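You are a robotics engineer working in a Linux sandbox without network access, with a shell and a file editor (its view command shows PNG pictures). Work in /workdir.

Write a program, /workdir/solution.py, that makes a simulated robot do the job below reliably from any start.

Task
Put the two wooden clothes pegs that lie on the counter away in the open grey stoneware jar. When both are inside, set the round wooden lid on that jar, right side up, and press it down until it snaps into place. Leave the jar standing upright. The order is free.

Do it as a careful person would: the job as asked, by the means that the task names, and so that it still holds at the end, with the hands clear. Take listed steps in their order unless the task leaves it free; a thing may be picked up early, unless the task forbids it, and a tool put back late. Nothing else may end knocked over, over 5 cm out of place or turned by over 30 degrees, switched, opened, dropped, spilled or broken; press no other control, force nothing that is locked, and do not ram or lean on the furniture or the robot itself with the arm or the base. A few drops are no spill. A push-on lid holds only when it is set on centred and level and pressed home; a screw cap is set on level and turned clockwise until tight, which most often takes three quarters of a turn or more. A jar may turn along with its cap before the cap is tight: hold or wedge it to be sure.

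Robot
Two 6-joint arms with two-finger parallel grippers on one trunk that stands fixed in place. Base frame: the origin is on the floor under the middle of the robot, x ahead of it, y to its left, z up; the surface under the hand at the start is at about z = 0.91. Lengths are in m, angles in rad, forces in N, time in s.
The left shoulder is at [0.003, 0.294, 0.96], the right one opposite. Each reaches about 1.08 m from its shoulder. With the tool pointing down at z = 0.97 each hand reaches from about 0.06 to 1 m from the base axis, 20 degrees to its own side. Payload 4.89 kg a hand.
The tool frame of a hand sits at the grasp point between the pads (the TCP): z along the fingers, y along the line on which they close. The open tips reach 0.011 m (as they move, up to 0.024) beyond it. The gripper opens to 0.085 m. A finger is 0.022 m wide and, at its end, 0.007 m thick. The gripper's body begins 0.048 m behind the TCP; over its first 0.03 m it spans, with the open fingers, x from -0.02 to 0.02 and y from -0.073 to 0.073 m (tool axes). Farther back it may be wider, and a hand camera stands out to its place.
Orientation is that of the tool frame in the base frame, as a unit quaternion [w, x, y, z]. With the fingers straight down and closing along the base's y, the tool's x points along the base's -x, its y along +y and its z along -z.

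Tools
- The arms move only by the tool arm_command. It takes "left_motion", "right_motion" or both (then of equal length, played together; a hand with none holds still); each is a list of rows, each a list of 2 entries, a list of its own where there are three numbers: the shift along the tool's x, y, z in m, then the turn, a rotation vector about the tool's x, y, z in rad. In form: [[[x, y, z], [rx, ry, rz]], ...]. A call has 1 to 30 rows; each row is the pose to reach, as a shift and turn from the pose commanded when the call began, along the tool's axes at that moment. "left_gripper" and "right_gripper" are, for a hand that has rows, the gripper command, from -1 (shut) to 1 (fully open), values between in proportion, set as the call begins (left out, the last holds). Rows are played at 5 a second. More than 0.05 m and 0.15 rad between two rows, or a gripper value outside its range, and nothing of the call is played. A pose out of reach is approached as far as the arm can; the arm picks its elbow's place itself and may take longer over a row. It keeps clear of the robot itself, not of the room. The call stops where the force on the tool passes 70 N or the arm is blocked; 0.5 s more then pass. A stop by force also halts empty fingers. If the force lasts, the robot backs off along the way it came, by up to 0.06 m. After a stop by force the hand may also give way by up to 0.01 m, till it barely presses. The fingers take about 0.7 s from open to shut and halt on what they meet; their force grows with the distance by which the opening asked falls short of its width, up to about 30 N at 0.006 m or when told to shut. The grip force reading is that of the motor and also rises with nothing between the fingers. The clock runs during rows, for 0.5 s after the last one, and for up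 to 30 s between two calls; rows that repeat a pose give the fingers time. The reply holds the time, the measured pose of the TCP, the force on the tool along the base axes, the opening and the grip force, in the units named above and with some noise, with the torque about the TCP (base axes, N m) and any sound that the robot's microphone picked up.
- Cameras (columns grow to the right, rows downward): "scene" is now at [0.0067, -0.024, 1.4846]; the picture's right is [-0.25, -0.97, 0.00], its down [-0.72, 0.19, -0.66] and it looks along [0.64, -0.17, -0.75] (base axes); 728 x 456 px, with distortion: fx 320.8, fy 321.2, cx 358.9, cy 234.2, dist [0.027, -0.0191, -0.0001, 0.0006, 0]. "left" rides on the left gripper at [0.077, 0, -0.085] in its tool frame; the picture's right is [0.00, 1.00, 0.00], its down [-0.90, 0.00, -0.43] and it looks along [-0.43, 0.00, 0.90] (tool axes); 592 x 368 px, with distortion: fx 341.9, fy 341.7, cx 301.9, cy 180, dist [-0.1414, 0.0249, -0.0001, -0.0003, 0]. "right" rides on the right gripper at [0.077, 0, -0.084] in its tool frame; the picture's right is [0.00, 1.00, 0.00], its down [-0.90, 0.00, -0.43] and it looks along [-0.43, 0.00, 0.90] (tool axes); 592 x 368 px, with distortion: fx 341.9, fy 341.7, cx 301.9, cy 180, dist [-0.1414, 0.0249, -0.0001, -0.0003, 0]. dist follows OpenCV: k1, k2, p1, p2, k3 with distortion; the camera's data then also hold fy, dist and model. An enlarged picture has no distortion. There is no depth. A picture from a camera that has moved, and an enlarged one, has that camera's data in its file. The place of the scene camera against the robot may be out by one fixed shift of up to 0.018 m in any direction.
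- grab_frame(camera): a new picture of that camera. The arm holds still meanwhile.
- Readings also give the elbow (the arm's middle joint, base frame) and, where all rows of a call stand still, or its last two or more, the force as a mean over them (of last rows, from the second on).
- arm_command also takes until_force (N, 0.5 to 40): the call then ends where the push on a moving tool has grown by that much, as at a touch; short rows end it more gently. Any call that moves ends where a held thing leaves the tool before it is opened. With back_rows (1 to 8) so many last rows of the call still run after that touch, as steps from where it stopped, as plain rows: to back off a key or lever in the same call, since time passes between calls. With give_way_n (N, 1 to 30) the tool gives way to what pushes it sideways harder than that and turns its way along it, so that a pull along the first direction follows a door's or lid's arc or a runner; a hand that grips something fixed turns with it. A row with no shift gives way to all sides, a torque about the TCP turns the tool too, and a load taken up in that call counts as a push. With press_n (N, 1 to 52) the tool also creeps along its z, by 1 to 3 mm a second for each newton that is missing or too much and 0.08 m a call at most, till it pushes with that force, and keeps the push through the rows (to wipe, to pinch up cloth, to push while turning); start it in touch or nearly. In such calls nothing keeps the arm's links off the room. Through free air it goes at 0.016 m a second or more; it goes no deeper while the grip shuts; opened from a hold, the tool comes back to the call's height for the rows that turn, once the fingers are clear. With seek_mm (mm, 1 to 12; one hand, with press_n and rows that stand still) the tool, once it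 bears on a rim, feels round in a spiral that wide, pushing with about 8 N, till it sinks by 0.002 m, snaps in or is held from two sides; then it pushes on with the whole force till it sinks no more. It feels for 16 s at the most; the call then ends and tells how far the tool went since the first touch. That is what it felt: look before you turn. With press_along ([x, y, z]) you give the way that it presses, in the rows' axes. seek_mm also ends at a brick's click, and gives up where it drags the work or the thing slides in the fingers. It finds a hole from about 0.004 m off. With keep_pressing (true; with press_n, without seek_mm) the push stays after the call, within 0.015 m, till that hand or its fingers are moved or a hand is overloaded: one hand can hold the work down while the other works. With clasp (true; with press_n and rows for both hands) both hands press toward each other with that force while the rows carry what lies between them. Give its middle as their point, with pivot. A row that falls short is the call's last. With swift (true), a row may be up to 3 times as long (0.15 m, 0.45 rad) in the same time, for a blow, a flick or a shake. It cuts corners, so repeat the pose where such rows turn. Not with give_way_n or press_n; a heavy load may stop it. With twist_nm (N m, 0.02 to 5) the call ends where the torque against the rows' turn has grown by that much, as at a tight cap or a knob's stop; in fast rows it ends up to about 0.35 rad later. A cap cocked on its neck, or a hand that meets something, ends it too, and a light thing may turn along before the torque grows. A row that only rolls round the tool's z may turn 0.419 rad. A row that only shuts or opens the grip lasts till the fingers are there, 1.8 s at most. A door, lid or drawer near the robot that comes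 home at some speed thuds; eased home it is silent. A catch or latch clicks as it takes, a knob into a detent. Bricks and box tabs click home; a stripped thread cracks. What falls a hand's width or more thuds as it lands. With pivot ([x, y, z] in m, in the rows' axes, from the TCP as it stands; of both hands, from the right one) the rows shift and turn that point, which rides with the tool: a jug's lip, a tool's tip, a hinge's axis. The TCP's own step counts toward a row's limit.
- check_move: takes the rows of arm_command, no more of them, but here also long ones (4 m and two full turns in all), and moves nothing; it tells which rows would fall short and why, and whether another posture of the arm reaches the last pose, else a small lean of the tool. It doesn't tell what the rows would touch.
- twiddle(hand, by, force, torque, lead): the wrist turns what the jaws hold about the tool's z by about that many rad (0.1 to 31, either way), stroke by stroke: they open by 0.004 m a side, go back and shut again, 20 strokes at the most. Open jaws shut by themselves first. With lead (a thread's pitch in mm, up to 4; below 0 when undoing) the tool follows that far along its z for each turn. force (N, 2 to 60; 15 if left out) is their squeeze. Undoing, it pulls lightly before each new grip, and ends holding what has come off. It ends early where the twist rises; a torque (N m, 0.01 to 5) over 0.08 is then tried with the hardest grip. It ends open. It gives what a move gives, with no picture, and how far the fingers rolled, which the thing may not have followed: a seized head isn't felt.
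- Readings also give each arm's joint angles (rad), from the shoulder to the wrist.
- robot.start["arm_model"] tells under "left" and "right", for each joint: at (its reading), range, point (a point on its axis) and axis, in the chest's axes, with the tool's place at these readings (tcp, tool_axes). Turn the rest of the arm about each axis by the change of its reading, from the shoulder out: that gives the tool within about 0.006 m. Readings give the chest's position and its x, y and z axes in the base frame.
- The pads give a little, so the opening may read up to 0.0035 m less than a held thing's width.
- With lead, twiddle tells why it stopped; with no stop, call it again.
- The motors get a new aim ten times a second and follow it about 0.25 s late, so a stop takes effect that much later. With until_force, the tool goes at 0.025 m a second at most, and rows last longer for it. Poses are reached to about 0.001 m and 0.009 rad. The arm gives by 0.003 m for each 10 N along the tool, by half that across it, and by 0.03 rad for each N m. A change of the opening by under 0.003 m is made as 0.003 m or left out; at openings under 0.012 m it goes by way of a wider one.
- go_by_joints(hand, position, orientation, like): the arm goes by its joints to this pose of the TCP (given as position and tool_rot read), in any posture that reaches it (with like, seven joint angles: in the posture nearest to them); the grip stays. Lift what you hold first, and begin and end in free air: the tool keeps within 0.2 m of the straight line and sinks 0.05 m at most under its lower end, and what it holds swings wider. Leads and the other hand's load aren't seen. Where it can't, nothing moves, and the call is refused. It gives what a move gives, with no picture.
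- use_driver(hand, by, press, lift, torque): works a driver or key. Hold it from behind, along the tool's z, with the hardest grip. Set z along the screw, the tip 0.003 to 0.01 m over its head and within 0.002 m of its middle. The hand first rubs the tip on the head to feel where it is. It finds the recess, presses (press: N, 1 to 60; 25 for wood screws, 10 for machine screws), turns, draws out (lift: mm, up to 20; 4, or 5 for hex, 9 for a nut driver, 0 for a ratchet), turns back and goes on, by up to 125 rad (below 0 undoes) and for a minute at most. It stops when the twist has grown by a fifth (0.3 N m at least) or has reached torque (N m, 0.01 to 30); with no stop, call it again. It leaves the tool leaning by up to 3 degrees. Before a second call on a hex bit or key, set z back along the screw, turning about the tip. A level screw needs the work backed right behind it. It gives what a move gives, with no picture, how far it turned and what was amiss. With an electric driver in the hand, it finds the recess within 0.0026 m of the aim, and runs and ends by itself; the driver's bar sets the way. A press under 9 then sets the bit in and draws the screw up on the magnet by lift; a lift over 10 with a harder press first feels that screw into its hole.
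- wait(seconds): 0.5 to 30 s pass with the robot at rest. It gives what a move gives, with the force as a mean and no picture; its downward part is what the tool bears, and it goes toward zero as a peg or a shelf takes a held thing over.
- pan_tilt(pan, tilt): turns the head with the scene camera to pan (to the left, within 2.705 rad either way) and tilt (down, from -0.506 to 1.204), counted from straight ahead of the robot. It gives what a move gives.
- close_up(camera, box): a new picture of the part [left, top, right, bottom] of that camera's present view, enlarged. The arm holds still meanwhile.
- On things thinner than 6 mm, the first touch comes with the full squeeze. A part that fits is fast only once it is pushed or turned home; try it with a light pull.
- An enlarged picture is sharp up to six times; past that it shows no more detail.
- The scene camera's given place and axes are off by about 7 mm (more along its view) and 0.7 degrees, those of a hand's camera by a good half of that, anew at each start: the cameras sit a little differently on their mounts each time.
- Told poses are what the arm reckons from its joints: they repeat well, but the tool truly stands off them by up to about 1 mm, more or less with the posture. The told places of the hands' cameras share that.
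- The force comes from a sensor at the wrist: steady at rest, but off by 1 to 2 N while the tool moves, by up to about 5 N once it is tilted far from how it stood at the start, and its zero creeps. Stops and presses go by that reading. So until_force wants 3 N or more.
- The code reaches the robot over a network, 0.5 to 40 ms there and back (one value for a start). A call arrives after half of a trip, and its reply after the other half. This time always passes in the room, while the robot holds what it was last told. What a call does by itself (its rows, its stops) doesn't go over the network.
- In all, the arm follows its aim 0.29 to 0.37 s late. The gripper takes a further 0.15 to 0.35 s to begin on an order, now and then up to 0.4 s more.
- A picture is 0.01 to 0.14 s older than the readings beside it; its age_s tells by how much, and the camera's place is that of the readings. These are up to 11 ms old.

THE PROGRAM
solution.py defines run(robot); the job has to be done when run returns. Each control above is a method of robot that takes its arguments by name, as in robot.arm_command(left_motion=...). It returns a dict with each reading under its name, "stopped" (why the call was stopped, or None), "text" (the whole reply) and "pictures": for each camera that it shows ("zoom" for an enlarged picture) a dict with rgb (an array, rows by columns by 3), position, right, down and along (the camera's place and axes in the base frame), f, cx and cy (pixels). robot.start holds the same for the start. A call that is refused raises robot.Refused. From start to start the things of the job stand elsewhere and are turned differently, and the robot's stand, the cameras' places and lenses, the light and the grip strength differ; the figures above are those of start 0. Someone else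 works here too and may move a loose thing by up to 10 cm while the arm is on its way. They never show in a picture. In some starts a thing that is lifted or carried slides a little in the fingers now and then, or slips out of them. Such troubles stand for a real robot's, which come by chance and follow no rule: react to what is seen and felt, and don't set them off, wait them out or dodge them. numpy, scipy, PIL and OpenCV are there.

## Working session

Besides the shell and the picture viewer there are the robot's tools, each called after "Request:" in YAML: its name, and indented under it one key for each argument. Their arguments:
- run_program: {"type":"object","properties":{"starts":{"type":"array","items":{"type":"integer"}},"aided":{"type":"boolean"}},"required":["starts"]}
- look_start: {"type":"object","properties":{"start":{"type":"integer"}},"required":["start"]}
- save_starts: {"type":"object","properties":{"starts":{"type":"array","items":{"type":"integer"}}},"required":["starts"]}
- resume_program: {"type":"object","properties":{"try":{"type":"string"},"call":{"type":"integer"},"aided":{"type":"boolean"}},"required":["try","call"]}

Start 0 reads:
clock: 0.0
left_position: [0.3644, 0.1339, 1.2715]
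left_tool_rot: [0.0, 0.0, 1.0, 0.0]
left_wrist_force: [0.0, 0.0, 0.0]
left_ft_torque: [0.0, 0.0, 0.0]
left_grip_width: 0.0853
left_finger_force: 0.0
left_joint angles: [0.428, -0.171, 0.0, 1.391, 1.22, 1.571, 0.428]
left_elbow: [-0.009, 0.444, 1.379]
right_position: [0.3436, -0.1811, 1.3285]
right_tool_rot: [0.0, 0.0, 1.0, 0.001]
right_wrist_force: [0.0, 0.0, 0.0]
right_ft_torque: [0.0, 0.0, 0.0]
right_grip_width: 0.0853
right_finger_force: 0.0
right_joint angles: [0.33, -0.223, 0.0, 1.271, 1.049, 1.569, 0.33]
right_elbow: [-0.031, -0.4439, 1.374]
chest position: [-0.0, 0.0001, 0.96]
chest axes: [[1.0, 0.0, 0.0], [0.0, 1.0, 0.0], [0.0, 0.0, 1.0]]
head pan, tilt: [-0.253, 0.846]
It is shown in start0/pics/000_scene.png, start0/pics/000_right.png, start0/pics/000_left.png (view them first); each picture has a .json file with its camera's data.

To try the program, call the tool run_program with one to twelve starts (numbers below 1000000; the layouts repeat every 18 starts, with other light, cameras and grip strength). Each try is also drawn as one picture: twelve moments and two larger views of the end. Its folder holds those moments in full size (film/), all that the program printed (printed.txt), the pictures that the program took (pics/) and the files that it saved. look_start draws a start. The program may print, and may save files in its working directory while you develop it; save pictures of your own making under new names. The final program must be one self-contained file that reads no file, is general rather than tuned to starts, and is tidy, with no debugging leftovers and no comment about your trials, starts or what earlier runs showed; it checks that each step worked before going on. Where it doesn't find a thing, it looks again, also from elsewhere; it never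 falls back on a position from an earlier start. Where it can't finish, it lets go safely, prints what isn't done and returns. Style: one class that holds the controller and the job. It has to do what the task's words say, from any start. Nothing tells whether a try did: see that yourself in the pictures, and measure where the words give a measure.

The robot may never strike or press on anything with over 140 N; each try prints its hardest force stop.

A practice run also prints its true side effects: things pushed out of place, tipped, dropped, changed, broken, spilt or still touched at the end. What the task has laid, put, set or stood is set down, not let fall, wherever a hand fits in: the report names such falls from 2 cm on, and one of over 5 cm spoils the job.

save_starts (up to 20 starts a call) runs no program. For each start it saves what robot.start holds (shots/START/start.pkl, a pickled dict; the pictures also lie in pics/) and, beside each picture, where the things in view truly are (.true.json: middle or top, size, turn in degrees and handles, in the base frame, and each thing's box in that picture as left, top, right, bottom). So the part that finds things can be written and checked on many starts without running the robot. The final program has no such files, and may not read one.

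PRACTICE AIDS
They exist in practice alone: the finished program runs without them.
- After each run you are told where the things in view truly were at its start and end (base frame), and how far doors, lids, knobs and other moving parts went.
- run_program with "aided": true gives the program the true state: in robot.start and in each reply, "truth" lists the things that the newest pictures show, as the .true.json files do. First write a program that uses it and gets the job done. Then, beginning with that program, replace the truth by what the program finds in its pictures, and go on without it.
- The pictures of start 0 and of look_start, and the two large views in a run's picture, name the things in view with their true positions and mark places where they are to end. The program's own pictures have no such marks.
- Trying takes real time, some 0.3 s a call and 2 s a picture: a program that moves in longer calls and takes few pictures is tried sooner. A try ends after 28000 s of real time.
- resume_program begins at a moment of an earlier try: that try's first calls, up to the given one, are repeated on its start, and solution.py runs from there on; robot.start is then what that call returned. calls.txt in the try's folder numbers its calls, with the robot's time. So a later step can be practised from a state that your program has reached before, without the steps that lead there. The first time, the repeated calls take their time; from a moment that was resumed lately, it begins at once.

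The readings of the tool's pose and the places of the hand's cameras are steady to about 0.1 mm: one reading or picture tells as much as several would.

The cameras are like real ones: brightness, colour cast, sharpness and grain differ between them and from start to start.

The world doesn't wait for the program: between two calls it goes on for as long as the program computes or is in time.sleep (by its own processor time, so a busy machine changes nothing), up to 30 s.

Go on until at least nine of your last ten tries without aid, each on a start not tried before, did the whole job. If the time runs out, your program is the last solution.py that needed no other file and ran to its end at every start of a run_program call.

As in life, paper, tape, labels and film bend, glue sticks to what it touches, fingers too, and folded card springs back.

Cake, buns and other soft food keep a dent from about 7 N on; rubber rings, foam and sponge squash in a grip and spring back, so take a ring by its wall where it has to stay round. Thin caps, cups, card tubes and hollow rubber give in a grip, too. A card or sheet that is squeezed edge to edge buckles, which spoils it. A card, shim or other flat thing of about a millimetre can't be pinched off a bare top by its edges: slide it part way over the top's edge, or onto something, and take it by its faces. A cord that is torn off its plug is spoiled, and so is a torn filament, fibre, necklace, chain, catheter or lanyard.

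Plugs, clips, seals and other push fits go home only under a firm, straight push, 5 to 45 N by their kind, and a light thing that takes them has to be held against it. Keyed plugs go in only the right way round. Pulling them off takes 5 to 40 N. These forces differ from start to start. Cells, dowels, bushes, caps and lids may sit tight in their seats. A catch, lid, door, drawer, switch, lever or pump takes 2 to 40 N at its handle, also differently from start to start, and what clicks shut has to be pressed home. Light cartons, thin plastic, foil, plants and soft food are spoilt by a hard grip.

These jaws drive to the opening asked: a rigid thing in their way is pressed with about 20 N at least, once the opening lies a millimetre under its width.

```bash
cd /workdir; ls -laR . | head -50; cat start0/pics/*.json; nproc; free -g; python3 -c "import cv2, numpy, scipy; print(cv2.__version__, numpy.__version__, scipy.__version__)"
```

```text
.:
total 16
drwxr-xr-x  4 agent agent 4096 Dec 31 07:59 .
drwxr-xr-x 22 root  root  4096 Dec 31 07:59 ..
drwxr-xr-x  2 agent agent 4096 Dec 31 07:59 pics
drwxr-xr-x  3 agent agent 4096 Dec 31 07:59 start0

./pics:
total 8
drwxr-xr-x 2 agent agent 4096 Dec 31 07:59 .
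drwxr-xr-x 4 agent agent 4096 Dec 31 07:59 ..

./start0:
total 12
drwxr-xr-x 3 agent agent 4096 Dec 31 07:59 .
drwxr-xr-x 4 agent agent 4096 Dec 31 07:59 ..
drwxr-xr-x 2 agent agent 4096 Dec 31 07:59 pics

./start0/pics:
total 1144
drwxr-xr-x 2 agent agent   4096 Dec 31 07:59 .
drwxr-xr-x 3 agent agent   4096 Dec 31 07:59 ..
-rw-r--r-- 1 agent agent    275 Jan  1  1970 000_left.json
-rw-r--r-- 1 agent agent 316725 Jan  1  1970 000_left.png
-rw-r--r-- 1 agent agent    275 Jan  1  1970 000_right.json
-rw-r--r-- 1 agent agent 322901 Jan  1  1970 000_right.png
-rw-r--r-- 1 agent agent    276 Jan  1  1970 000_scene.json
-rw-r--r-- 1 agent agent 504039 Jan  1  1970 000_scene.png
{"position": [0.288, 0.1345, 1.356], "right": [0.0004, 1.0, -0.0005], "down": [0.9028, -0.0001, 0.4301], "along": [0.4301, -0.0007, -0.9028], "f": 341.9, "cx": 301.9, "cy": 180.0, "fy": 341.7, "dist": [-0.1414, 0.0249, -0.0001, -0.0003, 0], "model": "radial", "age_s": 0.034}{"position": [0.2663, -0.1796, 1.4129], "right": [0.0008, 1.0, 0.001], "down": [0.9024, -0.0012, 0.4309], "along": [0.4309, 0.0006, -0.9024], "f": 341.9, "cx": 301.9, "cy": 180.0, "fy": 341.7, "dist": [-0.1414, 0.0249, -0.0001, -0.0003, 0], "model": "radial", "age_s": 0.047}{"position": [0.0067, -0.024, 1.4846], "right": [-0.2509, -0.968, 0.0], "down": [-0.7247, 0.1878, -0.6629], "along": [0.6417, -0.1663, -0.7487], "f": 320.8, "cx": 358.9, "cy": 234.2, "fy": 321.2, "dist": [0.027, -0.0191, -0.0001, 0.0006, 0], "model": "radial", "age_s": 0.022}2
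               total        used        free      shared  buff/cache   available
Mem:               3           0           3           0           0           3
Swap:              0           0           0
4.12.0 2.3.5 1.16.1
```

View /workdir/start0/pics/000_scene.png

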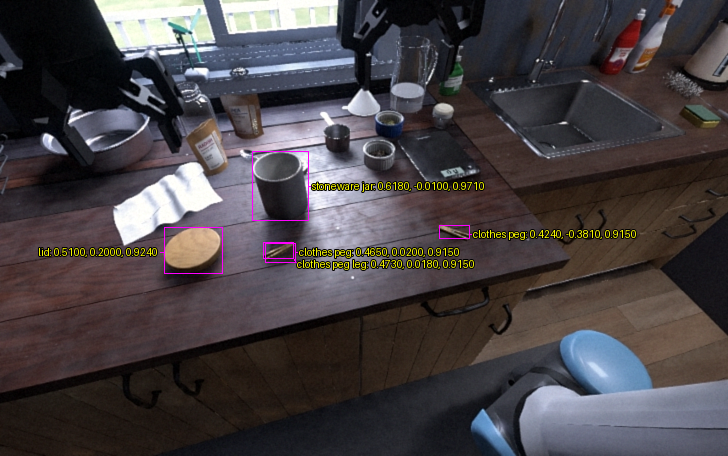

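View /workdir/start0/pics/000_right.png

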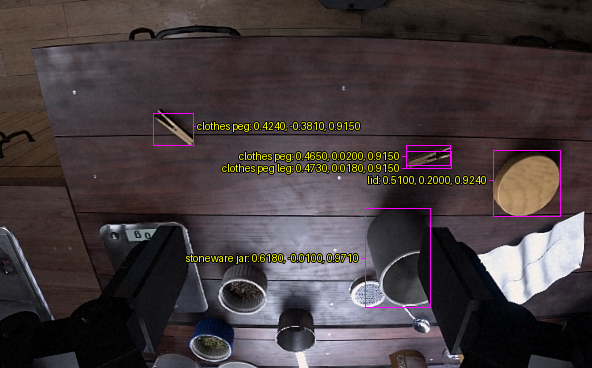

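View /workdir/start0/pics/000_left.png

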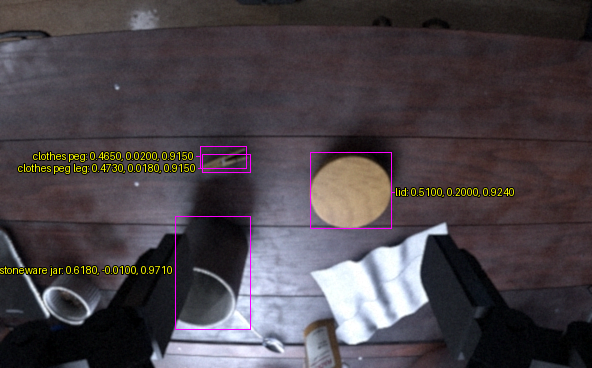

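Request:
save_starts:
  starts: [0,1,2,3,4,5,6,7,8,9,10,11,12,13,14,15,16,17]

```text
shots/0: start.pkl, pics/000_scene.true.json, pics/000_right.true.json, pics/000_left.true.json
shots/1: start.pkl, pics/000_scene.true.json, pics/000_right.true.json, pics/000_left.true.json
shots/2: start.pkl, pics/000_scene.true.json, pics/000_right.true.json, pics/000_left.true.json
shots/3: start.pkl, pics/000_scene.true.json, pics/000_right.true.json, pics/000_left.true.json
shots/4: start.pkl, pics/000_scene.true.json, pics/000_right.true.json, pics/000_left.true.json
shots/5: start.pkl, pics/000_scene.true.json, pics/000_right.true.json, pics/000_left.true.json
shots/6: start.pkl, pics/000_scene.true.json, pics/000_right.true.json, pics/000_left.true.json
shots/7: start.pkl, pics/000_scene.true.json, pics/000_right.true.json, pics/000_left.true.json
shots/8: start.pkl, pics/000_scene.true.json, pics/000_right.true.json, pics/000_left.true.json
shots/9: start.pkl, pics/000_scene.true.json, pics/000_right.true.json, pics/000_left.true.json
shots/10: start.pkl, pics/000_scene.true.json, pics/000_right.true.json, pics/000_left.true.json
shots/11: start.pkl, pics/000_scene.true.json, pics/000_right.true.json, pics/000_left.true.json
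shots/12: start.pkl, pics/000_scene.true.json, pics/000_right.true.json, pics/000_left.true.json
shots/13: start.pkl, pics/000_scene.true.json, pics/000_right.true.json, pics/000_left.true.json
shots/14: start.pkl, pics/000_scene.true.json, pics/000_right.true.json, pics/000_left.true.json
shots/15: start.pkl, pics/000_scene.true.json, pics/000_right.true.json, pics/000_left.true.json
shots/16: start.pkl, pics/000_scene.true.json, pics/000_right.true.json, pics/000_left.true.json
shots/17: start.pkl, pics/000_scene.true.json, pics/000_right.true.json, pics/000_left.true.json
```

```bash
cd /workdir; ls shots/0 shots/0/pics; cat shots/0/pics/000_scene.true.json; echo; python3 -c "
import pickle
d=pickle.load(open('shots/0/start.pkl','rb'))
for k,v in d.items():
    if k=='pictures':
        for c,p in v.items(): print(c,{a:(b.shape if a=='rgb' else b) for a,b in p.items()})
    else: print(k,repr(v))
"; pip list 2>/dev/null; which gcc g++ cc clang
```

```text
shots/0:
pics
start.pkl

shots/0/pics:
000_left.json
000_left.png
000_left.true.json
000_right.json
000_right.png
000_right.true.json
000_scene.json
000_scene.png
000_scene.true.json
{"time_s": 0.0, "things": [{"name": "clothes peg", "centre": [0.465, 0.02, 0.915], "size": [0.072, 0.007, 0.01], "yaw": -70.0, "tilt": 0, "foot_top_z": [0.91, 0.92], "box": [265, 243, 295, 262]}, {"name": "clothes peg", "centre": [0.424, -0.381, 0.915], "size": [0.072, 0.007, 0.01], "yaw": 47.0, "tilt": 0, "foot_top_z": [0.91, 0.92], "box": [439, 225, 469, 238]}, {"name": "stoneware jar", "centre": [0.618, -0.01, 0.971], "size": [0.111, 0.111, 0.122], "yaw": 55.0, "tilt": 0, "foot_top_z": [0.91, 1.032], "box": [252, 151, 308, 220]}, {"name": "lid", "centre": [0.51, 0.2, 0.924], "size": [0.115, 0.115, 0.027], "yaw": -90.0, "tilt": 0, "foot_top_z":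 [0.91, 0.937], "box": [164, 227, 222, 273]}, {"name": "clothes peg leg", "centre": [0.473, 0.018, 0.915], "moves": "turns", "axis": [0.0, 0.0, 1.0], "pivot": [0.468, 0.021, 0.915], "now": -0.0, "shut_open": [0.0, 16.0], "box": [263, 242, 293, 258]}]}
stopped None
text 'clock: 0.0\nleft_position: [0.3644, 0.1339, 1.2715]\nleft_tool_rot: [0.0, 0.0, 1.0, 0.0]\nleft_wrist_force: [0.0, 0.0, 0.0]\nleft_ft_torque: [0.0, 0.0, 0.0]\nleft_grip_width: 0.0853\nleft_finger_force: 0.0\nleft_joint angles: [0.428, -0.171, 0.0, 1.391, 1.22, 1.571, 0.428]\nleft_elbow: [-0.009, 0.444, 1.379]\nright_position: [0.3436, -0.1811, 1.3285]\nright_tool_rot: [0.0, 0.0, 1.0, 0.001]\nright_wrist_force: [0.0, 0.0, 0.0]\nright_ft_torque: [0.0, 0.0, 0.0]\nright_grip_width: 0.0853\nright_finger_force: 0.0\nright_joint angles: [0.33, -0.223, 0.0, 1.271, 1.049, 1.569, 0.33]\nright_elbow: [-0.031, -0.4439, 1.374]\nchest position: [-0.0, 0.0001, 0.96]\nchest axes: [[1.0, 0.0, 0.0], [0.0, 1.0, 0.0], [0.0, 0.0, 1.0]]\nhead pan, tilt: [-0.253, 0.846]'
clock 0.0
left_position [0.3644, 0.1339, 1.2715]
left_tool_rot [0.0, 0.0, 1.0, 0.0]
left_wrist_force [0.0, 0.0, 0.0]
left_ft_torque [0.0, 0.0, 0.0]
left_grip_width 0.0853
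left_finger_force 0.0
left_joint angles [0.428, -0.171, 0.0, 1.391, 1.22, 1.571, 0.428]
left_elbow [-0.009, 0.444, 1.379]
right_position [0.3436, -0.1811, 1.3285]
right_tool_rot [0.0, 0.0, 1.0, 0.001]
right_wrist_force [0.0, 0.0, 0.0]
right_ft_torque [0.0, 0.0, 0.0]
right_grip_width 0.0853
right_finger_force 0.0
right_joint angles [0.33, -0.223, 0.0, 1.271, 1.049, 1.569, 0.33]
right_elbow [-0.031, -0.4439, 1.374]
chest position [-0.0, 0.0001, 0.96]
chest axes [[1.0, 0.0, 0.0], [0.0, 1.0, 0.0], [0.0, 0.0, 1.0]]
head pan, tilt [-0.253, 0.846]
scene {'position': array([ 0.0067, -0.024 ,  1.4846]), 'right': array([-0.2509, -0.968 ,  0.    ]), 'down': array([-0.7247,  0.1878, -0.6629]), 'along': array([ 0.6417, -0.1663, -0.7487]), 'f': 320.8, 'cx': 358.9, 'cy': 234.2, 'fy': 321.2, 'dist': array([ 0.027 , -0.0191, -0.0001,  0.0006,  0.    ]), 'model': 'radial', 'age_s': 0.022, 'rgb': (456, 728, 3)}
right {'position': array([ 0.2663, -0.1796,  1.4129]), 'right': array([8.e-04, 1.e+00, 1.e-03]), 'down': array([ 0.9024, -0.0012,  0.4309]), 'along': array([ 4.309e-01,  6.000e-04, -9.024e-01]), 'f': 341.9, 'cx': 301.9, 'cy': 180.0, 'fy': 341.7, 'dist': array([-1.414e-01,  2.490e-02, -1.000e-04, -3.000e-04,  0.000e+00]), 'model': 'radial', 'age_s': 0.047, 'rgb': (368, 592, 3)}
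left {'position': array([0.288 , 0.1345, 1.356 ]), 'right': array([ 4.e-04,  1.e+00, -5.e-04]), 'down': array([ 9.028e-01, -1.000e-04,  4.301e-01]), 'along': array([ 4.301e-01, -7.000e-04, -9.028e-01]), 'f': 341.9, 'cx': 301.9, 'cy': 180.0, 'fy': 341.7, 'dist': array([-1.414e-01,  2.490e-02, -1.000e-04, -3.000e-04,  0.000e+00]), 'model': 'radial', 'age_s': 0.034, 'rgb': (368, 592, 3)}
arm_model {'left': {'at': [0.42795, -0.17139, 0.0, 1.3912, 1.21981, 1.57045, 0.42795], 'range': [[-2.96706, 2.96706], [-1.65806, 1.95477], [0.0, 0.0], [0.03491, 2.86234], [-1.15192, 4.76475], [-2.96706, 2.96706], [-3.05433, 3.05433]], 'point': [[0.06, 0.42, 0.0], [0.0027, 0.2944, 0.0], [0.0027, 0.2944, 0.0], [-0.0088, 0.4437, 0.4188], [0.3261, 0.2909, 0.5535], [0.2734, 0.1754, 0.5535], [0.3643, 0.1338, 0.4535]], 'axis': [[0.0, 0.0, -1.0], [0.415, 0.9098, 0.0], [0.0, 0.0, 0.0], [0.415, 0.9098, 0.0], [-0.415, -0.9098, 0.0], [0.9098, -0.415, 0.0], [0.0001, 0.0003, 1.0]], 'slides': [False, False, False, False, False, False, False], 'tcp': [0.3643, 0.1338, 0.3115], 'tool_axes': [[-1.0, 0.0001, 0.0001], [0.0001, 1.0, -0.0003], [-0.0001, -0.0003, -1.0]]}, 'right': {'at': [0.33022, -0.22323, 0.0, 1.2706, 1.04824, 1.5694, 0.33074], 'range': [[-2.96706, 2.96706], [-1.65806, 1.95477], [0.0, 0.0], [0.03491, 2.86234], [-1.15192, 4.76475], [-2.96706, 2.96706], [-3.05433, 3.05433]], 'point': [[0.06, -0.42, 0.0], [0.0153, -0.2895, 0.0], [0.0153, -0.2895, 0.0], [-0.0313, -0.4439, 0.4145], [0.2899, -0.3338, 0.6104], [0.2487, -0.2137, 0.6104], [0.3433, -0.1811, 0.5105]], 'axis': [[0.0, 0.0, 1.0], [-0.3242, 0.946, 0.0], [0.0, 0.0, 0.0], [-0.3242, 0.946, 0.0], [0.3242, -0.946, 0.0], [-0.946, -0.3242, -0.0009], [0.0004, 0.0016, -1.0]], 'slides': [False, False, False, False, False, False, False], 'tcp': [0.3434,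 -0.1809, 0.3685], 'tool_axes': [[-1.0, 0.0005, -0.0004], [0.0005, 1.0, 0.0016], [0.0004, 0.0016, -1.0]]}}which: no gcc in (/usr/local/sbin:/usr/local/bin:/usr/sbin:/usr/bin:/sbin:/bin)
which: no g++ in (/usr/local/sbin:/usr/local/bin:/usr/sbin:/usr/bin:/sbin:/bin)
which: no cc in (/usr/local/sbin:/usr/local/bin:/usr/sbin:/usr/bin:/sbin:/bin)
which: no clang in (/usr/local/sbin:/usr/local/bin:/usr/sbin:/usr/bin:/sbin:/bin)
```

```bash
cd /workdir; mkdir -p v; python3 -c "
import cv2,numpy as np
for k in range(3):
    ims=[cv2.imread(f'shots/{i}/pics/000_scene.png') for i in range(6*k,6*k+6)]
    print([i.shape for i in ims])
    ims=[cv2.resize(i,(728,456)) for i in ims]
    cv2.imwrite(f'v/m{k}.png',np.vstack([np.hstack(ims[j:j+2]) for j in (0,2,4)]))
"
```

```text
[(456, 728, 3), (456, 728, 3), (456, 728, 3), (456, 728, 3), (456, 728, 3), (456, 728, 3)]
[(456, 728, 3), (456, 728, 3), (456, 728, 3), (456, 728, 3), (456, 728, 3), (456, 728, 3)]
[(456, 728, 3), (456, 728, 3), (456, 728, 3), (456, 728, 3), (456, 728, 3), (456, 728, 3)]
```

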